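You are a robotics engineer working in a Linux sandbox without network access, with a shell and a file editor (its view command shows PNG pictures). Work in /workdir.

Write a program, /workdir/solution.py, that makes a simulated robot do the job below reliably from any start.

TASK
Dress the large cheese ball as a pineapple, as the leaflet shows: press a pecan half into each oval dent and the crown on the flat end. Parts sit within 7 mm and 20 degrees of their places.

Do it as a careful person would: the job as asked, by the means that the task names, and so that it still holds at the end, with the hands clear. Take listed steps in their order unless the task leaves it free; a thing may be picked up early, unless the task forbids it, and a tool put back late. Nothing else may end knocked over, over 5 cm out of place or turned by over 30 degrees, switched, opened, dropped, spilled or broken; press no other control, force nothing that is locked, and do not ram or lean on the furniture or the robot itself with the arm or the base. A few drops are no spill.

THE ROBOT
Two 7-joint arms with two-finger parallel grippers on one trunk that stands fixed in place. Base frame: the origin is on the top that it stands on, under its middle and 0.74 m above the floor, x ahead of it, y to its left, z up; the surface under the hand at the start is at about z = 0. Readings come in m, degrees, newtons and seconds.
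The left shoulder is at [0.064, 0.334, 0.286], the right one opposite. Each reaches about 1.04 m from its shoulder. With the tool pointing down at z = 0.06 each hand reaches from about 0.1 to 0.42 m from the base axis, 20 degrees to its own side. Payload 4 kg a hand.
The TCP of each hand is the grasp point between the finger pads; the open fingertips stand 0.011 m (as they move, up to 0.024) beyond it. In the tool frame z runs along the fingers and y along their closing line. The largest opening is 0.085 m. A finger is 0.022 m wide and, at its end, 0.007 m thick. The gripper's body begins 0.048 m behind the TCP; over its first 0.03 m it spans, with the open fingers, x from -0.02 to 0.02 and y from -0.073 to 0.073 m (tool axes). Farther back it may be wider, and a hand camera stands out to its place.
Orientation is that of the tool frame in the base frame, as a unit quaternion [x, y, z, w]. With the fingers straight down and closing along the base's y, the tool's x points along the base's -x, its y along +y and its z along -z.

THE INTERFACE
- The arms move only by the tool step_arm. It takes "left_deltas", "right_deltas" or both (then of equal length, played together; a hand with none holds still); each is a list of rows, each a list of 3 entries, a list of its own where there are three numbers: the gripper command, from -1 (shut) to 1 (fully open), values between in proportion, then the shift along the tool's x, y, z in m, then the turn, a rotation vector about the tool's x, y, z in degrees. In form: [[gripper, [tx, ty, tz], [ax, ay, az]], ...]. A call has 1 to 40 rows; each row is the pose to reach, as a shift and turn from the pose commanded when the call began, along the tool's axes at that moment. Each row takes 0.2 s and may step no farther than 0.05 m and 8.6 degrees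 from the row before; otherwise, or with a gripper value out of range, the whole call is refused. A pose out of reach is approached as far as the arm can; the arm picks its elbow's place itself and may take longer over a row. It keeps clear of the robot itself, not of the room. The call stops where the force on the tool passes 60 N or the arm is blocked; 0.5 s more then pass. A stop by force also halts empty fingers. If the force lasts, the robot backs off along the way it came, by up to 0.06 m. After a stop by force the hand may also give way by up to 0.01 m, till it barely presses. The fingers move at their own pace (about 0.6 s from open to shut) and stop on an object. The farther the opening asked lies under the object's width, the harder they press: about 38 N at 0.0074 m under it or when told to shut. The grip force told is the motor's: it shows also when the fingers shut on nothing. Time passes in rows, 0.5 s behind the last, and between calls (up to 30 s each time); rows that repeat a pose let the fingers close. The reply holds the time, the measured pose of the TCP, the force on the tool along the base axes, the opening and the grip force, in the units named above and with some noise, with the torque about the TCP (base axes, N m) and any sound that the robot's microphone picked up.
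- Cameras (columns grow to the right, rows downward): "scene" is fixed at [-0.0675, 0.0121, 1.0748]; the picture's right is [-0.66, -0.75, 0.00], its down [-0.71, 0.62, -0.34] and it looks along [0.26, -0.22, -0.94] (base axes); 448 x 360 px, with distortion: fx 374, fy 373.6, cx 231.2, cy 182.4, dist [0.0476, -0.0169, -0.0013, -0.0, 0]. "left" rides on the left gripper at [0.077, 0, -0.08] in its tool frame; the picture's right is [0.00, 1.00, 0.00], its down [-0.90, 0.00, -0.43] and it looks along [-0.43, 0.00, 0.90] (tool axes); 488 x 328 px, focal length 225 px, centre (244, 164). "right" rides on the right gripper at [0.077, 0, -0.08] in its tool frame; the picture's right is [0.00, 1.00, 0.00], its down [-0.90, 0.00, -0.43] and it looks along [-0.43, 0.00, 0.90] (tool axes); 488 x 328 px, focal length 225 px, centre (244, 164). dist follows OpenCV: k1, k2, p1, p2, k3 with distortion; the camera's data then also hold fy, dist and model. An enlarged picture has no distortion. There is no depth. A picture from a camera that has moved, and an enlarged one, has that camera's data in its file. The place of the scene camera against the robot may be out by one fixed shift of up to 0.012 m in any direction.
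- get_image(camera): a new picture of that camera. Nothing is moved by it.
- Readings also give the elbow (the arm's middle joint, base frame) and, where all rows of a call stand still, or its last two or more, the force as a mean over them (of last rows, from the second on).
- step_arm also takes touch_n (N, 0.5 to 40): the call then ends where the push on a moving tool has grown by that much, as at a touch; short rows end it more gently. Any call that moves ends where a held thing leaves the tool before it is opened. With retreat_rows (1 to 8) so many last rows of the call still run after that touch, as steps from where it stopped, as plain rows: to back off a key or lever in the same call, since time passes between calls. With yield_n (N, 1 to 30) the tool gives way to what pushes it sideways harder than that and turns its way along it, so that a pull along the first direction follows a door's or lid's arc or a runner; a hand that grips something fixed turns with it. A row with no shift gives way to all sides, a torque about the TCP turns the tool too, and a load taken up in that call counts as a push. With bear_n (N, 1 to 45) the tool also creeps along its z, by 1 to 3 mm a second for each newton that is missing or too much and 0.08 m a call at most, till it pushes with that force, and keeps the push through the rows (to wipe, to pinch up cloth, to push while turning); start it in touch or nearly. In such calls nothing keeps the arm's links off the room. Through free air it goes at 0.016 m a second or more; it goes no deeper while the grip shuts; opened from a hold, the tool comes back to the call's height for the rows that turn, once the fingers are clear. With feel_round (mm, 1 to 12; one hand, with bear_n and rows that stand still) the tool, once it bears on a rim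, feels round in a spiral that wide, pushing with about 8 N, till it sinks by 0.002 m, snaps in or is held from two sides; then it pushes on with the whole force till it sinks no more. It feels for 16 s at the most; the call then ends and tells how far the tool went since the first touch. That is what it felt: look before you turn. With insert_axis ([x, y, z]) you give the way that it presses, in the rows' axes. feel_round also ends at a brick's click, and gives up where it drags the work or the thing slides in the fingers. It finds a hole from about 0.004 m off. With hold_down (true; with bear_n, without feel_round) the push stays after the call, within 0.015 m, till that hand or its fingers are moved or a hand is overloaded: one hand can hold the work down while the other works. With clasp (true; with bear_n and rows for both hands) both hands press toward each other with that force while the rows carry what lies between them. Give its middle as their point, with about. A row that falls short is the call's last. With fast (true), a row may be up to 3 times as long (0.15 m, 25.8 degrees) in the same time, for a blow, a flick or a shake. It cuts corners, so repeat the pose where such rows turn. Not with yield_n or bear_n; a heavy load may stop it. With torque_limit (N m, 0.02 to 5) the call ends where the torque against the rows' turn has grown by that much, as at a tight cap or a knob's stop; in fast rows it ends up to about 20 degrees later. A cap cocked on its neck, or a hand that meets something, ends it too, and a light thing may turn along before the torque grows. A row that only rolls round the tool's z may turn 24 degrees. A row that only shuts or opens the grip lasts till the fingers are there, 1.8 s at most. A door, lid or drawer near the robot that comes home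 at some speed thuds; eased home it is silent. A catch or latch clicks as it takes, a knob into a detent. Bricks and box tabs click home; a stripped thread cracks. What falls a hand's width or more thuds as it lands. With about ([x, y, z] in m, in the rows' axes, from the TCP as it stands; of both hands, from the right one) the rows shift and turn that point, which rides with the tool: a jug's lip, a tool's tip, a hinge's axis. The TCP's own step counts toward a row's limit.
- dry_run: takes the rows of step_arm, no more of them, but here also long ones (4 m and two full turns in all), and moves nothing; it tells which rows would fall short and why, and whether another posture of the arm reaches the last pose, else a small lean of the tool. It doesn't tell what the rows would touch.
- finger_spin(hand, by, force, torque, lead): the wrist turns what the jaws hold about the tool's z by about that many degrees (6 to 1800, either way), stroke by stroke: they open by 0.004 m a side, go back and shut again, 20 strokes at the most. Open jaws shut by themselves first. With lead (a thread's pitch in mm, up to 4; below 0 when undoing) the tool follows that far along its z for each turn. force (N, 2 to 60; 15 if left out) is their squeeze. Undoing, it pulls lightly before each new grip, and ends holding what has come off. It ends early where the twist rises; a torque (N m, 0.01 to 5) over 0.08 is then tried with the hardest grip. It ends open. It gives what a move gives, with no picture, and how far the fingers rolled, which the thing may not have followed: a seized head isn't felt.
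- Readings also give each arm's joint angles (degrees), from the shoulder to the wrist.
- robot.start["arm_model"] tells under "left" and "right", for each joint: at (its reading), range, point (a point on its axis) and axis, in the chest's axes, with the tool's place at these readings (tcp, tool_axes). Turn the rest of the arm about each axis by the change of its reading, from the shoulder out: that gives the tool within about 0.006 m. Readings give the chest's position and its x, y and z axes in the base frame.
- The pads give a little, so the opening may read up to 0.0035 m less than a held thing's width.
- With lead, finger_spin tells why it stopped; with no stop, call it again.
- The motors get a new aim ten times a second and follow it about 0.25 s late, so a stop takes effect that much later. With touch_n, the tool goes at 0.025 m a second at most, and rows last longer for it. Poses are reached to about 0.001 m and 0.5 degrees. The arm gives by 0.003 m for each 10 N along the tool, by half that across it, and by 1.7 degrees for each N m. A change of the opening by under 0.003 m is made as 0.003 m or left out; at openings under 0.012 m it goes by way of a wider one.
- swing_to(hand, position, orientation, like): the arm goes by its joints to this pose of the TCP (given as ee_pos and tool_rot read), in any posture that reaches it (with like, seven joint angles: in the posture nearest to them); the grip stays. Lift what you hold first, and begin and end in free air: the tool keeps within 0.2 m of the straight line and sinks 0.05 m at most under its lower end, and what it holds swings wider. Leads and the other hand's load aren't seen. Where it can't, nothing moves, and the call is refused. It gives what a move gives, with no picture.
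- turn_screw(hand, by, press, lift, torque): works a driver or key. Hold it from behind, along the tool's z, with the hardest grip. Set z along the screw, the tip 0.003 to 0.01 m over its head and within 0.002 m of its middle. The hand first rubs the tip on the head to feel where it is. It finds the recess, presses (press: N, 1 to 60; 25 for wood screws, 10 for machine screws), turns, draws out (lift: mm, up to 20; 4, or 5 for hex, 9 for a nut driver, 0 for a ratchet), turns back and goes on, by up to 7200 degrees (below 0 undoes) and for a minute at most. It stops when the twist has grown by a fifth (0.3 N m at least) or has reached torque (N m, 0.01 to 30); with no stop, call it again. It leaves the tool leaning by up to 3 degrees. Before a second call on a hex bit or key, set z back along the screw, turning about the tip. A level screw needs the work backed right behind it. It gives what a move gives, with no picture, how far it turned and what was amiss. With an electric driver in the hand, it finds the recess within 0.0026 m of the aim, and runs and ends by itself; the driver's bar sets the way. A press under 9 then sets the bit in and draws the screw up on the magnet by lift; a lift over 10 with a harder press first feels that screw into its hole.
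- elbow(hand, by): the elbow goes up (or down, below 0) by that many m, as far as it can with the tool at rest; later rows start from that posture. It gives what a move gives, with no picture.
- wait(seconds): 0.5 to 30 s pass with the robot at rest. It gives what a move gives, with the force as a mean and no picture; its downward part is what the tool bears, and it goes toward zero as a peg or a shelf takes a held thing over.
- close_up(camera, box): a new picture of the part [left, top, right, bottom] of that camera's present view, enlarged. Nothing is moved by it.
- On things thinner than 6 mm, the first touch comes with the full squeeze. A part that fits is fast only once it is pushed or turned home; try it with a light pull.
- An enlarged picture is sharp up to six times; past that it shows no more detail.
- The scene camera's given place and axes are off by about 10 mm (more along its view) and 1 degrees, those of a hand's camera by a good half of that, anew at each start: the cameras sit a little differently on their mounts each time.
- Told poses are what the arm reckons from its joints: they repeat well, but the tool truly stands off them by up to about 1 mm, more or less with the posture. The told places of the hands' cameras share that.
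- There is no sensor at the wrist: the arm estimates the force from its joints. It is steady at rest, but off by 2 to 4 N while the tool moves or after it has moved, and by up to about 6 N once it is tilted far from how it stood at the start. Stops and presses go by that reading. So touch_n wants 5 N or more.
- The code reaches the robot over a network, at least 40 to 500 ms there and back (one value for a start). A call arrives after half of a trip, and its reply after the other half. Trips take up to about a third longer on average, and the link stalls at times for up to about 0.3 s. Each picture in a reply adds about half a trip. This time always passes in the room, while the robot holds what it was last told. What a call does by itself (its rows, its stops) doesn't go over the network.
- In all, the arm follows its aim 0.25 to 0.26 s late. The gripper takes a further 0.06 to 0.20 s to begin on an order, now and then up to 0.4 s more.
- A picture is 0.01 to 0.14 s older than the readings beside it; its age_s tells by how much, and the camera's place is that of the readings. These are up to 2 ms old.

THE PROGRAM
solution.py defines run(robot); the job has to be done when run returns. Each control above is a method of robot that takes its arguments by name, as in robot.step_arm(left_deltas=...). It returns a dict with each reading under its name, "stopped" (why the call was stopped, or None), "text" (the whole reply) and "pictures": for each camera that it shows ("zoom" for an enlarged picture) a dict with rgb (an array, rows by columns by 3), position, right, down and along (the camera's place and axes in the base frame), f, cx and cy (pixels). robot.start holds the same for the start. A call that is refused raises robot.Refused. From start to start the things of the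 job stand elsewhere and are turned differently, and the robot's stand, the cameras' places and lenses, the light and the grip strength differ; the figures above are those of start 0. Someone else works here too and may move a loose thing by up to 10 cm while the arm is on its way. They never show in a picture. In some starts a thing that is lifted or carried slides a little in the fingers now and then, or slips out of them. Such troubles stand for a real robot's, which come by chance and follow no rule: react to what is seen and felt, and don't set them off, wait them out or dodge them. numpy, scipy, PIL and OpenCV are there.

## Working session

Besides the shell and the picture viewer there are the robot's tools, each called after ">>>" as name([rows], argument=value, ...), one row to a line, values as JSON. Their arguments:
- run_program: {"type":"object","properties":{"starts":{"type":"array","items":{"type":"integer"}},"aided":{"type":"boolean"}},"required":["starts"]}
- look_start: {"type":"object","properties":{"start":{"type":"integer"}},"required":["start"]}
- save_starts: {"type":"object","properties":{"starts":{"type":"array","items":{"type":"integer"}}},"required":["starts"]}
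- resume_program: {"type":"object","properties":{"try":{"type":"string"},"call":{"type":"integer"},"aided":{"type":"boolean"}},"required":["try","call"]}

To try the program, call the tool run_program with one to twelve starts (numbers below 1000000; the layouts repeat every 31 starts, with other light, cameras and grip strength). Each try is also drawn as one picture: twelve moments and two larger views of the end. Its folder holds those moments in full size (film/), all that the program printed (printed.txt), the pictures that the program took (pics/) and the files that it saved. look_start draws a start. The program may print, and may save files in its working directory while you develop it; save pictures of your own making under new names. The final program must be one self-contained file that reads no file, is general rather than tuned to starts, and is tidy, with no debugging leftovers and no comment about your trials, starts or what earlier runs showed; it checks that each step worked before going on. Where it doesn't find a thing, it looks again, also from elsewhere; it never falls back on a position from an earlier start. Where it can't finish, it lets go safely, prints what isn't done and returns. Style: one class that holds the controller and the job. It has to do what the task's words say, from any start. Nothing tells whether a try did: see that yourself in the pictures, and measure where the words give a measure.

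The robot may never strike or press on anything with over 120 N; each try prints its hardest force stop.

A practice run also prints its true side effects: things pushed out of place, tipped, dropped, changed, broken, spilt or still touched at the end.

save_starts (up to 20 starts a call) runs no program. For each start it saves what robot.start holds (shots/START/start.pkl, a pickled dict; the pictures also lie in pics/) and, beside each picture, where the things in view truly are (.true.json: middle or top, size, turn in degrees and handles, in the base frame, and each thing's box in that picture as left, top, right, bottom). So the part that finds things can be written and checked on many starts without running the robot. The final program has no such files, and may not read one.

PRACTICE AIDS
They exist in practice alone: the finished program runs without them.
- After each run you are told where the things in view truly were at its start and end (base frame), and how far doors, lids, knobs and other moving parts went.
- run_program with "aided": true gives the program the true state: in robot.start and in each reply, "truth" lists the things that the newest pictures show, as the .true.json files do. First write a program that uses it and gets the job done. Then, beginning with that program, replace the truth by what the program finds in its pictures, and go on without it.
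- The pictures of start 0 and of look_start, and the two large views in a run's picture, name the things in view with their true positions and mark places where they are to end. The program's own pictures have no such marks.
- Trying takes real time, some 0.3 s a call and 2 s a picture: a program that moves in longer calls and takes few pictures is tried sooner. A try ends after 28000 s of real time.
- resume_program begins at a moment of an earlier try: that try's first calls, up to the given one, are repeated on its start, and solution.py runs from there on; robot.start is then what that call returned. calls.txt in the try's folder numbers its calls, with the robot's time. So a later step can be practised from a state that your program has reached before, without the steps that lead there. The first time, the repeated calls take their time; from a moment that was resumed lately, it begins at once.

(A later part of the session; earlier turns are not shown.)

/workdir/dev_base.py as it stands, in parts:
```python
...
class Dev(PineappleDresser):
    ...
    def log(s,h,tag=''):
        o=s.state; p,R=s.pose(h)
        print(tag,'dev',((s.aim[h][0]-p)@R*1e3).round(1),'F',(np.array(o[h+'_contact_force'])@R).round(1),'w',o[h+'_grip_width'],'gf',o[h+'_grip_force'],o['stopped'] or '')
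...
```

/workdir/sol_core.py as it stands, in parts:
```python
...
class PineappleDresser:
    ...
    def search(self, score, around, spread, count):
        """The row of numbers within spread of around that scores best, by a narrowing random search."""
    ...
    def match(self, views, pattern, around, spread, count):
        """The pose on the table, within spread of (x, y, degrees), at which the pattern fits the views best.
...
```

>>> run_program(starts=[10,15,17,19,20,22,23,24,27,28,29,30], aided=true)

```text
start 10: the program ran to its end; ended at 4833 s after 2758 calls; force stops 0; side effects: none; picture: runs/060_start10/film.png
truly, at the start (base frame, m): large cheese ball middle [0.361, -0.084, 0.029], turned -46.0 degrees; pecan half middle [0.708, -0.132, 0.005], turned 125.0 degrees; pecan half middle [0.284, -0.23, 0.005], turned -95.0 degrees; pecan half middle [0.321, -0.49, 0.005], turned 110.0 degrees; pecan half middle [0.277, 0.179, 0.005], turned -38.0 degrees; pecan half middle [0.37, -0.469, 0.005], turned 127.0 degrees; pecan half middle [0.13, -0.156, 0.005], turned 63.0 degrees; pecan half middle [0.612, -0.461, 0.009], turned 50.0 degrees; pecan half middle [0.082, -0.04, 0.005], turned 146.0 degrees; pecan half middle [0.731, -0.286, 0.005], turned -161.0 degrees; pecan half middle [0.05, 0.181, 0.013], turned 160.0 degrees; pecan half middle [0.594, -0.308, 0.013], turned -15.0 degrees; pecan half middle [0.15, 0.032, 0.013], turned -5.0 degrees; pecan half middle [0.236, -0.37, 0.005], turned -71.0 degrees; pineapple crown middle [0.617, -0.234, 0.05], turned -167.0 degrees; leaflet middle [0.524, 0.064, 0.133], turned -46.0 degrees
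truly, at the end (base frame, m): large cheese ball middle [0.359, -0.084, 0.029], turned -46.0 degrees; pecan half middle [0.341, -0.065, 0.061], turned 134.0 degrees; pecan half middle [0.276, -0.036, 0.05], turned -52.0 degrees; pecan half middle [0.281, -0.002, 0.047], turned 134.0 degrees; pecan half middle [0.306, -0.069, 0.057], turned 133.0 degrees; pecan half middle [0.379, -0.028, 0.045], turned -48.0 degrees; pecan half middle [0.345, -0.032, 0.058], turned 134.0 degrees; pecan half middle [0.37, -0.095, 0.056], turned 134.0 degrees; pecan half middle [0.306, -0.139, 0.013], turned -23.0 degrees; pecan half middle [0.304, -0.102, 0.046], turned 135.0 degrees; pecan half middle [0.336, -0.099, 0.056], turned -44.0 degrees; pecan half middle [0.316, 0.001, 0.05], turned -41.0 degrees; pecan half middle [0.376, -0.061, 0.055], turned -49.0 degrees; pecan half middle [0.311, -0.034, 0.059], turned -46.0 degrees; pecan half middle [0.349, 0.002, 0.042], turned 139.0 degrees; pineapple crown middle [0.43, -0.157, 0.051], turned 105.0 degrees
filled 13 crowned True t 4833.1 1/0 1/0 2/0 2/0 1/1 1/0 1/1 1/0 2/0 3/1 3/1 1/0 2/1 34/5 crown (array([-0.,  0., 48.]), 60)

start 15: the program ran to its end; ended at 3402 s after 2242 calls; force stops 0; side effects: none; picture: runs/060_start15/film.png
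truly, at the start (base frame, m): large cheese ball middle [0.313, -0.174, 0.029], turned -89.0 degrees; pecan half middle [0.287, 0.242, 0.011], turned 69.0 degrees; pecan half middle [0.165, -0.31, 0.005], turned 81.0 degrees; pecan half middle [0.183, -0.043, 0.005], turned -86.0 degrees; pecan half middle [0.436, -0.428, 0.005], turned -36.0 degrees; pecan half middle [0.429, 0.096, 0.005], turned 106.0 degrees; pecan half middle [0.388, -0.557, 0.01], turned 98.0 degrees; pecan half middle [0.339, 0.132, 0.013], turned 13.0 degrees; pecan half middle [0.217, -0.45, 0.011], turned 26.0 degrees; pecan half middle [0.219, 0.093, 0.013], turned -4.0 degrees; pecan half middle [0.157, -0.437, 0.005], turned 38.0 degrees; pecan half middle [0.126, 0.171, 0.005], turned -30.0 degrees; pecan half middle [0.556, -0.385, 0.005], turned 18.0 degrees; pecan half middle [0.435, 0.05, 0.005], turned 4.0 degrees; pecan half middle [0.271, -0.568, 0.013], turned -173.0 degrees; pineapple crown middle [0.472, -0.522, 0.05], turned -104.0 degrees
truly, at the end (base frame, m): large cheese ball middle [0.312, -0.175, 0.029], turned -89.0 degrees; pecan half middle [0.375, -0.071, 0.017], turned -45.0 degrees; pecan half middle [0.258, -0.107, 0.042], turned -95.0 degrees; pecan half middle [0.283, -0.084, 0.05], turned -93.0 degrees; pecan half middle [0.364, -0.146, 0.045], turned 90.0 degrees; pecan half middle [0.337, -0.125, 0.057], turned 93.0 degrees; pecan half middle [0.284, -0.127, 0.057], turned -89.0 degrees; pecan half middle [0.309, -0.062, 0.048], turned 91.0 degrees; pecan half middle [0.26, -0.15, 0.046], turned 93.0 degrees; pecan half middle [0.339, -0.166, 0.056], turned 91.0 degrees; pecan half middle [0.361, -0.102, 0.043], turned 97.0 degrees; pecan half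 middle [0.311, -0.149, 0.061], turned -89.0 degrees; pecan half middle [0.313, -0.191, 0.056], turned 91.0 degrees; pecan half middle [0.285, -0.17, 0.056], turned -87.0 degrees; pecan half middle [0.311, -0.105, 0.059], turned -89.0 degrees; pineapple crown middle [0.317, -0.277, 0.05], turned -132.0 degrees
filled 13 crowned True t 3402.4 1/0 2/0 2/0 2/0 3/1 2/1 4/2 1/0 30/1 2/1 3/0 1/1 4/0 2/0 crown (array([ 1.,  3., 48.]), 60)

start 17: the program ran to its end; ended at 1702 s after 1148 calls; force stops 0; side effects: none; picture: runs/060_start17/film.png
truly, at the start (base frame, m): large cheese ball middle [0.325, -0.16, 0.029], turned -90.0 degrees; pecan half middle [0.173, -0.231, 0.005], turned 87.0 degrees; pecan half middle [0.396, -0.505, 0.005], turned -88.0 degrees; pecan half middle [0.2, 0.058, 0.005], turned 6.0 degrees; pecan half middle [0.071, -0.256, 0.005], turned 95.0 degrees; pecan half middle [0.136, -0.068, 0.005], turned -170.0 degrees; pecan half middle [0.381, -0.625, 0.005], turned 89.0 degrees; pecan half middle [0.201, 0.109, 0.013], turned -53.0 degrees; pecan half middle [0.362, -0.37, 0.005], turned -179.0 degrees; pecan half middle [0.512, 0.087, 0.005], turned -30.0 degrees; pecan half middle [0.481, -0.463, 0.005], turned -29.0 degrees; pecan half middle [0.417, 0.067, 0.005], turned -157.0 degrees; pecan half middle [0.179, -0.172, 0.005], turned -148.0 degrees; pecan half middle [0.302, 0.25, 0.013], turned 2.0 degrees; pecan half middle [0.24, -0.569, 0.013], turned -7.0 degrees; pineapple crown middle [0.388, -0.436, 0.05], turned 125.0 degrees
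truly, at the end (base frame, m): large cheese ball middle [0.325, -0.159, 0.029], turned -90.0 degrees; pecan half middle [0.298, -0.068, 0.05], turned -95.0 degrees; pecan half middle [0.298, -0.111, 0.057], turned 89.0 degrees; pecan half middle [0.298, -0.154, 0.056], turned 93.0 degrees; pecan half middle [0.377, -0.09, 0.042], turned -84.0 degrees; pecan half middle [0.272, -0.09, 0.042], turned 84.0 degrees; pecan half middle [0.325, -0.046, 0.048], turned -89.0 degrees; pecan half middle [0.326, -0.09, 0.059], turned 90.0 degrees; pecan half middle [0.273, -0.135, 0.045], turned 91.0 degrees; pecan half middle [0.326, -0.133, 0.061], turned -90.0 degrees; pecan half middle [0.353, -0.154, 0.056], turned 89.0 degrees; pecan half middle [0.352, -0.068, 0.05], turned -85.0 degrees; pecan half middle [0.378, -0.132, 0.045], turned 89.0 degrees; pecan half middle [0.326, -0.176, 0.056], turned -90.0 degrees; pecan half middle [0.353, -0.11, 0.057], turned 91.0 degrees; pineapple crown middle [0.327, -0.261, 0.051], turned -45.0 degrees
filled 14 crowned True t 1701.5 1/0 1/0 1/0 2/1 2/0 1/0 1/1 1/1 1/0 1/0 3/0 2/0 1/0 2/0 crown (array([-0.,  2., 48.]), 60)

start 19: the program ran to its end; ended at 4024 s after 2658 calls; force stops 0; side effects: none; picture: runs/060_start19/film.png
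truly, at the start (base frame, m): large cheese ball middle [0.367, -0.208, 0.029], turned -91.0 degrees; pecan half middle [0.364, 0.021, 0.013], turned 141.0 degrees; pecan half middle [0.506, 0.056, 0.005], turned 124.0 degrees; pecan half middle [0.448, -0.54, 0.005], turned 106.0 degrees; pecan half middle [0.343, 0.159, 0.013], turned 77.0 degrees; pecan half middle [0.315, -0.419, 0.005], turned -171.0 degrees; pecan half middle [0.211, -0.227, 0.005], turned -151.0 degrees; pecan half middle [0.635, -0.537, 0.005], turned -73.0 degrees; pecan half middle [0.54, 0.186, 0.005], turned -75.0 degrees; pecan half middle [0.159, -0.338, 0.005], turned 30.0 degrees; pecan half middle [0.474, 0.141, 0.005], turned 55.0 degrees; pecan half middle [0.161, -0.158, 0.005], turned 9.0 degrees; pecan half middle [0.298, 0.259, 0.005], turned -110.0 degrees; pineapple crown middle [0.576, -0.536, 0.05], turned 174.0 degrees; pecan board middle [0.34, -0.53, 0.004], turned -90.0 degrees; leaflet middle [0.63, -0.201, 0.133], turned -86.0 degrees
truly, at the end (base frame, m): large cheese ball middle [0.364, -0.206, 0.029], turned -92.0 degrees; pecan half middle [0.393, -0.159, 0.057], turned 89.0 degrees; pecan half middle [0.315, -0.137, 0.043], turned -98.0 degrees; pecan half middle [0.369, -0.094, 0.048], turned 88.0 degrees; pecan half middle [0.339, -0.157, 0.058], turned -94.0 degrees; pecan half middle [0.365, -0.222, 0.056], turned 88.0 degrees; pecan half middle [0.283, -0.201, 0.013], turned -95.0 degrees; pecan half middle [0.341, -0.115, 0.051], turned 83.0 degrees; pecan half middle [0.313, -0.179, 0.046], turned -91.0 degrees; pecan half middle [0.338, -0.2, 0.056], turned -90.0 degrees; pecan half middle [0.417, -0.182, 0.045], turned 87.0 degrees; pecan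 half middle [0.367, -0.137, 0.059], turned 88.0 degrees; pecan half middle [0.395, -0.117, 0.05], turned 93.0 degrees; pecan half middle [0.365, -0.179, 0.061], turned -93.0 degrees; pecan half middle [0.392, -0.204, 0.055], turned -94.0 degrees; pineapple crown middle [0.361, -0.309, 0.05], turned 109.0 degrees
filled 13 crowned True t 4023.6 2/1 1/0 2/0 1/0 1/0 2/1 2/0 1/0 1/0 1/0 2/0 1/0 33/1 1/0 crown (array([ 1.,  1., 49.]), 60)

start 20: the program ran to its end; ended at 2804 s after 1647 calls; force stops 0; side effects: none; picture: runs/060_start20/film.png
truly, at the start (base frame, m): large cheese ball middle [0.334, -0.158, 0.029], turned -89.0 degrees; pecan half middle [0.34, 0.079, 0.005], turned -59.0 degrees; pecan half middle [0.089, -0.593, 0.005], turned 26.0 degrees; pecan half middle [0.258, 0.309, 0.005], turned -21.0 degrees; pecan half middle [0.339, -0.63, 0.005], turned 154.0 degrees; pecan half middle [0.245, 0.157, 0.013], turned 44.0 degrees; pecan half middle [0.204, -0.345, 0.009], turned 111.0 degrees; pecan half middle [0.49, 0.224, 0.005], turned 3.0 degrees; pecan half middle [0.484, -0.489, 0.005], turned -154.0 degrees; pecan half middle [0.193, -0.1, 0.005], turned -45.0 degrees; pecan half middle [0.148, -0.267, 0.005], turned 3.0 degrees; pecan half middle [0.198, 0.221, 0.013], turned 117.0 degrees; pecan half middle [0.143, -0.194, 0.005], turned 168.0 degrees; pecan half middle [0.408, 0.148, 0.005], turned -53.0 degrees; pecan half middle [0.308, -0.493, 0.013], turned -37.0 degrees; pineapple crown middle [0.422, -0.402, 0.05], turned 76.0 degrees
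truly, at the end (base frame, m): large cheese ball middle [0.334, -0.158, 0.029], turned -89.0 degrees; pecan half middle [0.31, -0.154, 0.056], turned -85.0 degrees; pecan half middle [0.282, -0.134, 0.046], turned 93.0 degrees; pecan half middle [0.363, -0.153, 0.055], turned 89.0 degrees; pecan half middle [0.333, -0.089, 0.059], turned -88.0 degrees; pecan half middle [0.361, -0.108, 0.057], turned -87.0 degrees; pecan half middle [0.387, -0.129, 0.045], turned 90.0 degrees; pecan half middle [0.33, -0.045, 0.048], turned -87.0 degrees; pecan half middle [0.337, -0.174, 0.056], turned -87.0 degrees; pecan half middle [0.386, -0.087, 0.042], turned 98.0 degrees; pecan half middle [0.305, -0.069, 0.05], turned -92.0 degrees; pecan half middle [0.335, -0.133, 0.061], turned 92.0 degrees; pecan half middle [0.36, -0.066, 0.05], turned -83.0 degrees; pecan half middle [0.305, -0.11, 0.057], turned -89.0 degrees; pecan half middle [0.28, -0.092, 0.042], turned -94.0 degrees; pineapple crown middle [0.344, -0.26, 0.05], turned 5.0 degrees
filled 14 crowned True t 2803.1 2/1 1/1 3/2 3/2 3/1 2/1 2/0 3/2 2/1 0/2 4/0 1/1 3/1 2/1 crown (array([ 1.,  8., 48.]), 60)

start 22: the program ran to its end; ended at 2537 s after 1458 calls; force stops 0; side effects: none; picture: runs/060_start22/film.png
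truly, at the start (base frame, m): large cheese ball middle [0.387, -0.225, 0.029], turned -88.0 degrees; pecan half middle [0.242, -0.197, 0.005], turned 121.0 degrees; pecan half middle [0.292, -0.585, 0.013], turned -11.0 degrees; pecan half middle [0.417, 0.175, 0.005], turned 58.0 degrees; pecan half middle [0.424, -0.675, 0.005], turned -7.0 degrees; pecan half middle [0.242, -0.105, 0.005], turned 162.0 degrees; pecan half middle [0.188, -0.615, 0.005], turned 30.0 degrees; pecan half middle [0.305, 0.085, 0.013], turned 170.0 degrees; pecan half middle [0.351, -0.533, 0.013], turned -99.0 degrees; pecan half middle [0.421, 0.266, 0.005], turned -82.0 degrees; pecan half middle [0.31, -0.441, 0.013], turned -56.0 degrees; pecan half middle [0.132, -0.123, 0.005], turned 18.0 degrees; pecan half middle [0.286, -0.7, 0.005], turned -102.0 degrees; pecan half middle [0.406, 0.03, 0.005], turned 169.0 degrees; pecan half middle [0.239, -0.258, 0.005], turned 4.0 degrees; pineapple crown middle [0.469, -0.548, 0.05], turned 76.0 degrees
truly, at the end (base frame, m): large cheese ball middle [0.384, -0.223, 0.029], turned -88.0 degrees; pecan half middle [0.332, -0.154, 0.043], turned 84.0 degrees; pecan half middle [0.384, -0.11, 0.048], turned 90.0 degrees; pecan half middle [0.384, -0.152, 0.059], turned 89.0 degrees; pecan half middle [0.382, -0.239, 0.056], turned 89.0 degrees; pecan half middle [0.332, -0.198, 0.046], turned 91.0 degrees; pecan half middle [0.358, -0.129, 0.051], turned 85.0 degrees; pecan half middle [0.356, -0.175, 0.057], turned -91.0 degrees; pecan half middle [0.409, -0.219, 0.056], turned -93.0 degrees; pecan half middle [0.384, -0.196, 0.061], turned -91.0 degrees; pecan half middle [0.436, -0.2, 0.045], turned -91.0 degrees; pecan half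 middle [0.355, -0.216, 0.056], turned 88.0 degrees; pecan half middle [0.411, -0.177, 0.057], turned -89.0 degrees; pecan half middle [0.411, -0.134, 0.051], turned 95.0 degrees; pecan half middle [0.437, -0.157, 0.041], turned -83.0 degrees; pineapple crown middle [0.379, -0.325, 0.051], turned 71.0 degrees
filled 14 crowned True t 2536.0 2/3 4/3 3/3 4/2 2/2 2/2 2/3 4/6 3/2 7/2 5/2 1/2 6/1 3/2 crown (array([-0., -9., 48.]), 60)

start 23: the program ran to its end; ended at 5013 s after 2673 calls; force stops 0; side effects: none; picture: runs/060_start23/film.png
truly, at the start (base frame, m): large cheese ball middle [0.329, -0.171, 0.029], turned -85.0 degrees; pecan half middle [0.331, 0.054, 0.005], turned 180.0 degrees; pecan half middle [0.152, -0.277, 0.005], turned 16.0 degrees; pecan half middle [0.238, 0.362, 0.005], turned -150.0 degrees; pecan half middle [0.318, 0.134, 0.009], turned 155.0 degrees; pecan half middle [0.476, -0.42, 0.005], turned 117.0 degrees; pecan half middle [0.152, 0.093, 0.013], turned 72.0 degrees; pecan half middle [0.603, -0.445, 0.005], turned 73.0 degrees; pecan half middle [0.43, 0.083, 0.005], turned 41.0 degrees; pecan half middle [0.175, -0.193, 0.005], turned 111.0 degrees; pecan half middle [0.122, -0.141, 0.005], turned 90.0 degrees; pecan half middle [0.153, -0.072, 0.005], turned -128.0 degrees; pecan half middle [0.516, 0.134, 0.005], turned -99.0 degrees; pecan half middle [0.33, -0.593, 0.013], turned 119.0 degrees; pineapple crown middle [0.46, -0.526, 0.05], turned 87.0 degrees; pecan board middle [0.313, -0.509, 0.004], turned -91.0 degrees
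truly, at the end (base frame, m): large cheese ball middle [0.328, -0.169, 0.029], turned -85.0 degrees; pecan half middle [0.297, -0.125, 0.057], turned -87.0 degrees; pecan half middle [0.274, -0.148, 0.046], turned -84.0 degrees; pecan half middle [0.378, -0.141, 0.045], turned -87.0 degrees; pecan half middle [0.376, -0.098, 0.042], turned 100.0 degrees; pecan half middle [0.294, -0.082, 0.051], turned -90.0 degrees; pecan half middle [0.319, -0.057, 0.048], turned 94.0 degrees; pecan half middle [0.322, -0.099, 0.059], turned 94.0 degrees; pecan half middle [0.271, -0.107, 0.043], turned -91.0 degrees; pecan half middle [0.351, -0.12, 0.057], turned 95.0 degrees; pecan half middle [0.349, -0.077, 0.05], turned 99.0 degrees; pecan half middle [0.355, -0.164, 0.055], turned -88.0 degrees; pecan half middle [0.3, -0.168, 0.056], turned -83.0 degrees; pecan half middle [0.326, -0.143, 0.061], turned -86.0 degrees; pecan half middle [0.33, -0.186, 0.056], turned 94.0 degrees; pineapple crown middle [0.075, -0.033, 0.024], turned -29.0 degrees
filled 14 crowned False t 5012.1 1/1 2/1 1/1 1/1 0/1 0/1 2/1 1/0 2/1 1/0 3/1 1/0 3/1 1/0 crown (array([-107., -240., -190.]), 78)

start 24: the program ran to its end; ended at 4984 s after 2698 calls; force stops 0; side effects: none; picture: runs/060_start24/film.png
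truly, at the start (base frame, m): large cheese ball middle [0.379, -0.218, 0.029], turned -94.0 degrees; pecan half middle [0.413, 0.017, 0.005], turned 102.0 degrees; pecan half middle [0.33, -0.468, 0.013], turned 175.0 degrees; pecan half middle [0.617, 0.066, 0.005], turned -72.0 degrees; pecan half middle [0.521, -0.466, 0.005], turned 143.0 degrees; pecan half middle [0.308, 0.289, 0.005], turned 146.0 degrees; pecan half middle [0.294, -0.519, 0.013], turned -6.0 degrees; pecan half middle [0.375, 0.116, 0.009], turned -118.0 degrees; pecan half middle [0.467, -0.48, 0.005], turned -112.0 degrees; pecan half middle [0.454, 0.096, 0.005], turned 163.0 degrees; pecan half middle [0.217, -0.538, 0.005], turned -24.0 degrees; pecan half middle [0.305, 0.087, 0.013], turned -180.0 degrees; pecan half middle [0.178, -0.364, 0.005], turned 102.0 degrees; pecan half middle [0.331, 0.203, 0.009], turned 94.0 degrees; pecan half middle [0.175, -0.228, 0.005], turned 70.0 degrees; pineapple crown middle [0.498, -0.545, 0.05], turned -4.0 degrees
truly, at the end (base frame, m): large cheese ball middle [0.378, -0.208, 0.029], turned -93.0 degrees; pecan half middle [0.179, -0.2, 0.005], turned 0.0 degrees; pecan half middle [0.459, -0.19, 0.013], turned -91.0 degrees; pecan half middle [0.293, -0.177, 0.015], turned 84.0 degrees; pecan half middle [0.46, -0.151, 0.013], turned 98.0 degrees; pecan half middle [0.381, -0.184, 0.061], turned 90.0 degrees; pecan half middle [0.452, -0.117, 0.017], turned 95.0 degrees; pecan half middle [0.386, -0.095, 0.047], turned -93.0 degrees; pecan half middle [0.354, -0.158, 0.057], turned 86.0 degrees; pecan half middle [0.383, -0.138, 0.059], turned 87.0 degrees; pecan half middle [0.408, -0.162, 0.057], turned 87.0 degrees; pecan half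 middle [0.378, -0.224, 0.056], turned -94.0 degrees; pecan half middle [0.305, -0.141, 0.013], turned -105.0 degrees; pecan half middle [0.406, -0.205, 0.056], turned -96.0 degrees; pecan half middle [0.351, -0.201, 0.056], turned 88.0 degrees; pineapple crown middle [0.373, -0.31, 0.051], turned -174.0 degrees
filled 8 crowned True t 4983.7 2/3 2/0 2/1 3/0 1/1 2/0 1/1 2/1 34/5 36/5 33/2 33/0 34/6 34/5 crown (array([-0.,  0., 48.]), 60)

start 27: the program ran to its end; ended at 1918 s after 1281 calls; force stops 0; side effects: none; picture: runs/060_start27/film.png
truly, at the start (base frame, m): large cheese ball middle [0.389, -0.227, 0.029], turned -97.0 degrees; pecan half middle [0.195, -0.113, 0.005], turned -106.0 degrees; pecan half middle [0.183, -0.186, 0.005], turned 153.0 degrees; pecan half middle [0.303, -0.013, 0.005], turned -179.0 degrees; pecan half middle [0.36, 0.094, 0.013], turned 14.0 degrees; pecan half middle [0.238, 0.027, 0.005], turned 92.0 degrees; pecan half middle [0.544, 0.094, 0.005], turned -60.0 degrees; pecan half middle [0.256, -0.577, 0.011], turned -141.0 degrees; pecan half middle [0.178, 0.095, 0.005], turned -23.0 degrees; pecan half middle [0.583, -0.501, 0.005], turned -132.0 degrees; pecan half middle [0.447, 0.237, 0.005], turned 134.0 degrees; pecan half middle [0.226, -0.18, 0.005], turned 83.0 degrees; pineapple crown middle [0.496, -0.509, 0.05], turned 88.0 degrees; pecan board middle [0.34, 0.11, 0.004], turned -90.0 degrees; leaflet middle [0.628, -0.204, 0.133], turned -91.0 degrees; pecan board middle [0.34, -0.53, 0.004], turned -90.0 degrees
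truly, at the end (base frame, m): large cheese ball middle [0.389, -0.226, 0.029], turned -97.0 degrees; pecan half middle [0.374, -0.133, 0.051], turned -103.0 degrees; pecan half middle [0.34, -0.194, 0.046], turned 84.0 degrees; pecan half middle [0.417, -0.225, 0.055], turned -99.0 degrees; pecan half middle [0.449, -0.163, 0.042], turned 89.0 degrees; pecan half middle [0.421, -0.182, 0.057], turned -96.0 degrees; pecan half middle [0.386, -0.242, 0.056], turned -98.0 degrees; pecan half middle [0.368, -0.174, 0.057], turned 82.0 degrees; pecan half middle [0.346, -0.151, 0.043], turned -103.0 degrees; pecan half middle [0.428, -0.138, 0.05], turned -92.0 degrees; pecan half middle [0.362, -0.217, 0.056], turned -95.0 degrees; pecan half middle [0.397, -0.157, 0.059], turned 83.0 degrees; pecan half middle [0.403, -0.114, 0.048], turned -97.0 degrees; pecan half middle [0.393, -0.199, 0.061], turned 83.0 degrees; pecan half middle [0.444, -0.207, 0.045], turned 81.0 degrees; pineapple crown middle [0.377, -0.327, 0.051], turned -16.0 degrees
filled 14 crowned True t 1917.7 2/0 1/0 2/1 2/0 1/0 2/0 1/0 2/0 3/0 1/1 2/1 1/0 2/0 1/0 crown (array([-0.,  0., 48.]), 60)

start 28: the program ran to its end; ended at 2126 s after 1197 calls; force stops 0; side effects: none; picture: runs/060_start28/film.png
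truly, at the start (base frame, m): large cheese ball middle [0.302, -0.063, 0.029], turned 94.0 degrees; pecan half middle [0.388, 0.444, 0.005], turned 170.0 degrees; pecan half middle [0.332, -0.522, 0.005], turned -15.0 degrees; pecan half middle [0.182, 0.203, 0.013], turned -87.0 degrees; pecan half middle [0.29, -0.28, 0.009], turned -179.0 degrees; pecan half middle [0.235, 0.326, 0.013], turned 170.0 degrees; pecan half middle [0.344, -0.399, 0.013], turned 76.0 degrees; pecan half middle [0.325, 0.31, 0.013], turned -61.0 degrees; pecan half middle [0.447, -0.099, 0.005], turned 72.0 degrees; pecan half middle [0.45, 0.118, 0.005], turned -115.0 degrees; pecan half middle [0.24, -0.429, 0.013], turned -136.0 degrees; pecan half middle [0.197, 0.154, 0.009], turned 95.0 degrees; pecan half middle [0.118, -0.194, 0.005], turned -78.0 degrees; pecan half middle [0.392, 0.278, 0.005], turned -100.0 degrees; pecan half middle [0.432, -0.285, 0.005], turned -47.0 degrees; pineapple crown middle [0.428, -0.353, 0.05], turned -11.0 degrees
truly, at the end (base frame, m): large cheese ball middle [0.303, -0.064, 0.029], turned 94.0 degrees; pecan half middle [0.331, -0.067, 0.055], turned 96.0 degrees; pecan half middle [0.308, -0.133, 0.059], turned 94.0 degrees; pecan half middle [0.31, -0.176, 0.048], turned -86.0 degrees; pecan half middle [0.252, -0.093, 0.045], turned 93.0 degrees; pecan half middle [0.305, -0.091, 0.061], turned 94.0 degrees; pecan half middle [0.303, -0.047, 0.056], turned 93.0 degrees; pecan half middle [0.281, -0.156, 0.05], turned -82.0 degrees; pecan half middle [0.255, -0.135, 0.042], turned -80.0 degrees; pecan half middle [0.333, -0.109, 0.057], turned -87.0 degrees; pecan half middle [0.359, -0.13, 0.043], turned 88.0 degrees; pecan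 half middle [0.277, -0.069, 0.056], turned 92.0 degrees; pecan half middle [0.357, -0.087, 0.045], turned 95.0 degrees; pecan half middle [0.336, -0.153, 0.051], turned -91.0 degrees; pecan half middle [0.28, -0.112, 0.058], turned -85.0 degrees; pineapple crown middle [0.301, 0.037, 0.052], turned -3.0 degrees
filled 14 crowned True t 2125.0 2/0 1/0 1/1 1/0 1/0 0/0 1/0 1/0 1/1 2/0 2/0 2/0 2/0 2/0 crown (array([-2., -5., 48.]), 60)

start 29: the program ran to its end; ended at 2624 s after 1703 calls; force stops 0; side effects: none; picture: runs/060_start29/film.png
truly, at the start (base frame, m): large cheese ball middle [0.267, -0.224, 0.029], turned -92.0 degrees; pecan half middle [0.089, -0.079, 0.005], turned -22.0 degrees; pecan half middle [0.276, -0.696, 0.005], turned -147.0 degrees; pecan half middle [0.347, 0.252, 0.005], turned 53.0 degrees; pecan half middle [0.302, 0.07, 0.013], turned 175.0 degrees; pecan half middle [0.346, -0.601, 0.009], turned -83.0 degrees; pecan half middle [0.369, 0.147, 0.009], turned 23.0 degrees; pecan half middle [0.401, 0.051, 0.005], turned -59.0 degrees; pecan half middle [0.049, -0.594, 0.005], turned 1.0 degrees; pecan half middle [0.406, -0.213, 0.005], turned 9.0 degrees; pecan half middle [0.407, -0.083, 0.005], turned 72.0 degrees; pecan half middle [0.102, -0.597, 0.005], turned 147.0 degrees; pineapple crown middle [0.398, -0.488, 0.05], turned -146.0 degrees; leaflet middle [0.541, -0.187, 0.133], turned -91.0 degrees; pecan board middle [0.257, -0.532, 0.004], turned -87.0 degrees; pecan board middle [0.275, 0.078, 0.004], turned -92.0 degrees
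truly, at the end (base frame, m): large cheese ball middle [0.269, -0.221, 0.029], turned -91.0 degrees; pecan half middle [0.322, -0.153, 0.043], turned 95.0 degrees; pecan half middle [0.297, -0.217, 0.055], turned -93.0 degrees; pecan half middle [0.27, -0.195, 0.061], turned -91.0 degrees; pecan half middle [0.216, -0.196, 0.045], turned 90.0 degrees; pecan half middle [0.271, -0.108, 0.048], turned -91.0 degrees; pecan half middle [0.217, -0.153, 0.042], turned 83.0 degrees; pecan half middle [0.27, -0.239, 0.056], turned 89.0 degrees; pecan half middle [0.242, -0.216, 0.056], turned -89.0 degrees; pecan half middle [0.27, -0.15, 0.059], turned -91.0 degrees; pecan half middle [0.242, -0.132, 0.05], turned -96.0 degrees; pecan half middle [0.297, -0.131, 0.051], turned 94.0 degrees; pecan half middle [0.297, -0.175, 0.057], turned 89.0 degrees; pecan half middle [0.243, -0.174, 0.057], turned 87.0 degrees; pecan half middle [0.322, -0.196, 0.045], turned -92.0 degrees; pineapple crown middle [0.269, -0.324, 0.049], turned 161.0 degrees
filled 14 crowned True t 2623.6 1/0 3/0 1/0 2/0 0/1 0/1 1/0 1/0 1/0 2/0 2/0 3/0 1/0 2/0 crown (array([ 2.,  2., 48.]), 60)

start 30: the program ran to its end; ended at 4764 s after 2471 calls; force stops 0; side effects: none; picture: runs/060_start30/film.png
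truly, at the start (base frame, m): large cheese ball middle [0.389, -0.213, 0.029], turned -87.0 degrees; pecan half middle [0.24, -0.184, 0.005], turned 165.0 degrees; pecan half middle [0.469, -0.522, 0.005], turned -113.0 degrees; pecan half middle [0.283, 0.087, 0.013], turned -105.0 degrees; pecan half middle [0.355, -0.543, 0.013], turned 13.0 degrees; pecan half middle [0.546, 0.112, 0.005], turned 63.0 degrees; pecan half middle [0.203, -0.577, 0.009], turned -116.0 degrees; pecan half middle [0.454, 0.058, 0.005], turned -152.0 degrees; pecan half middle [0.188, -0.269, 0.005], turned -177.0 degrees; pecan half middle [0.233, -0.114, 0.005], turned 43.0 degrees; pecan half middle [0.46, -0.657, 0.005], turned -78.0 degrees; pecan half middle [0.447, 0.163, 0.005], turned 172.0 degrees; pecan half middle [0.248, -0.507, 0.013], turned -177.0 degrees; pecan half middle [0.358, 0.054, 0.009], turned 101.0 degrees; pecan half middle [0.242, -0.333, 0.005], turned 53.0 degrees; pineapple crown middle [0.59, -0.543, 0.05], turned 16.0 degrees
truly, at the end (base frame, m): large cheese ball middle [0.389, -0.211, 0.029], turned -87.0 degrees; pecan half middle [0.413, -0.121, 0.051], turned -82.0 degrees; pecan half middle [0.44, -0.181, 0.045], turned -88.0 degrees; pecan half middle [0.39, -0.227, 0.056], turned -87.0 degrees; pecan half middle [0.462, -0.253, 0.013], turned 62.0 degrees; pecan half middle [0.385, -0.141, 0.059], turned 94.0 degrees; pecan half middle [0.335, -0.188, 0.045], turned 94.0 degrees; pecan half middle [0.383, -0.098, 0.048], turned -86.0 degrees; pecan half middle [0.359, -0.165, 0.057], turned -87.0 degrees; pecan half middle [0.361, -0.209, 0.055], turned 95.0 degrees; pecan half middle [0.416, -0.207, 0.055], turned -89.0 degrees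; pecan half middle [0.388, -0.185, 0.061], turned 93.0 degrees; pecan half middle [0.358, -0.123, 0.051], turned -92.0 degrees; pecan half middle [0.414, -0.163, 0.057], turned 94.0 degrees; pecan half middle [0.438, -0.14, 0.042], turned 99.0 degrees; pineapple crown middle [0.393, -0.312, 0.052], turned -87.0 degrees
filled 13 crowned True t 4763.7 1/0 2/1 1/0 2/1 0/0 1/1 2/0 1/0 2/0 1/0 3/0 2/0 2/0 34/1 crown (array([-1., -1., 48.]), 60)
```

```bash
cd /workdir
cat > tl.py <<'EOF'
import re,sys,glob,itertools
for d in sorted(glob.glob('runs/'+sys.argv[1])):
    ev=[]; t=0
    for l in open(d+'/log.txt'):
        m=re.match(r'\[(\d+) ',l)
        if m: t=int(m[1])
        m=re.search(r'=== (\w+) ?(\d*)',l)
        if m: ev.append((m[1][0]+(m[2] if m[1]=='dent' else ''),t))
        elif l.startswith('Setback') and ev and ev[-1][0]=='f' : ev.append(('!',t))
    out=[]
    for k,g in itertools.groupby(ev,key=lambda e:e[0]):
        g=list(g); out.append('%s%s'%(k,'x%d'%len(g) if len(g)>1 else '')+('@%d'%g[0][1] if k in 'cl' or k=='f' and len(g)>5 else ''))
    print(d[9:],' '.join(out))
EOF
python3 tl.py '060_*'; cat runs/060_*/log.txt | grep Setback | cut -c10-70 | sort | uniq -c | sort -rn
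```

```text
start10 d0 d1x4 d2x2 d3 d4x2 d5 d6 d7x6 d8x2 d9x2 d10x3 d11x2 d12x2 d13x7 fx13@2416 cx2@2668 fx13@2764 d13 c@3086 l@3107 d13x2 c@3444 l@3468 d13x3 c@3777 l@3803 d13x4 c@4108 l@4128 d13x3 c@4428 l@4450 d13x4 c@4799 l@4821
start15 d0x2 d1 d2x3 d3 d4 d5 d6 d7 d8 d9 d10 d11x3 d12x2 d13x2 fx7@1201 ! fx7@1339 d6x2 cx2@1523 fx13@1587 ! f d12 c@1893 l@1920 d12 cx2@1975 fx9@2058 ! fx5 d8 c@2365 l@2386 f d8x5 c@2687 l@2709 d8x3 c@3019 l@3040 d8x6 c@3362 l@3387
start17 d0 d1 d2 d3 d4 d5 d6 d7x2 d8 d9x2 d10 d11x2 d12x2 d13x2 fx14@1046 cx2@1301 fx14@1395 c@1656 l@1684
start19 d0 d1x2 d2 d3 d4 d5x4 d6 d7 d8 d9 d10x2 d11x2 d12x4 d13x2 fx8@1233 ! fx6@1425 d7x2 cx2@1624 fx8@1702 ! fx5 ! f d7 c@2049 l@2070 d7x6 d12 c@2385 l@2408 d12x3 c@2736 l@2764 d12x5 cx3@3080 fx8@3264 ! fx5 d7 cx2@3580 fx13@3673 d12 c@3985 l@4009
start20 d0x3 d1 d2 d3 d4 d5 d6x2 d7 d8x2 d9 d10x2 d11x2 d12 d13x6 fx4 ! fx4 ! fx2 ! fx4 d3 d7x2 d9x2 cx3@2183 fx14@2378 c@2743 l@2781
start22 d0 d1 d2x2 d3x4 d4x2 d5 d6 d7 d8 d9 d10 d11 d12 d13x2 fx8@1439 ! fx6@1667 d7x2 cx2@1944 fx14@2086 c@2489 l@2515
start23 d0 d1 d2 d3x5 d4 d5x3 d6x2 d7x3 d8x2 d9x2 d10x2 d11x2 d12x2 d13x2 fx14@1545 cx12@1847 fx14@2456 cx20@2756 l@3114 cx20@3127 l@3487 cx20@3500 l@3858 cx20@3873 l@4233 cx20@4246 l@4605 cx20@4618 l@4989
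start24 d0 d1x4 d2 d3 d4x2 d5 d6 d7 d8 d9x2 d10 d11x7 d12 d13 fx8@1520 ! fx6@1743 d7x4 cx6@2051 fx3 ! f ! fx2 ! fx2 ! f ! f ! f ! f ! f ! f ! cx5@2778 fx3 ! f ! d2x6 c@3473 l@3505 d3x6 d4 c@3828 l@3855 d4x10 cx6@4169 l@4275 d4 d5x3 d6x2 c@4587 l@4615 d6x3 d7x4 c@4936 l@4963
start27 d0 d1 d2x4 d3 d4 d5 d6x3 d7 d8 d9 d10x3 d11 d12x2 d13x2 fx14@1228 cx2@1526 fx14@1606 c@1882 l@1902
start28 d0 d1 d2x2 d3 d4 d5x2 d6 d7x2 d8 d9 d10 d11 d12 d13x2 fx14@1266 cx2@1608 fx14@1716 c@2064 l@2102
start29 d0 d1x2 d2 d3 d4x2 d5 d6 d7x15 d8 d9 d10 d11x8 d12x2 d13 fx13@1338 d7x2 cx12@1685 fx8@2339 ! fx6@2501 c@2584 l@2611
start30 d0 d1 d2 d3 d4x2 d5 d6 d7 d8 d9 d10x5 d11x2 d12 d13x15 fx3 ! fx10@2393 cx2@2631 fx12@2735 d2 c@3056 l@3085 d2x2 d13x5 c@3392 l@3419 f d13x7 c@3721 l@3749 f d13x7 c@4053 l@4081 d13x8 c@4384 l@4413 d13x8 c@4713 l@4741
    127 no grip fits the crown.
     97 no grip fits the pecan.
     25 a pecan has left its place.
     16 nowhere to park the right arm.
     15 its shape is not seen clearly.
     10 it slipped out of the fingers.
      9 there is no bare spot within reach.
      8 it is not where it was seen.
      7 the fingers closed on nothing.
      5 the right hand did not arrive: stopped in row 4 (right hand):
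      4 no free way for the left arm.
      3 no loose pecan is seen.
      3 it is not under the hand.
      1 the crown is not seen.
      1 swing refused: it found no way there; nothing moved.
      1 no pecan shows between the fingers.
```

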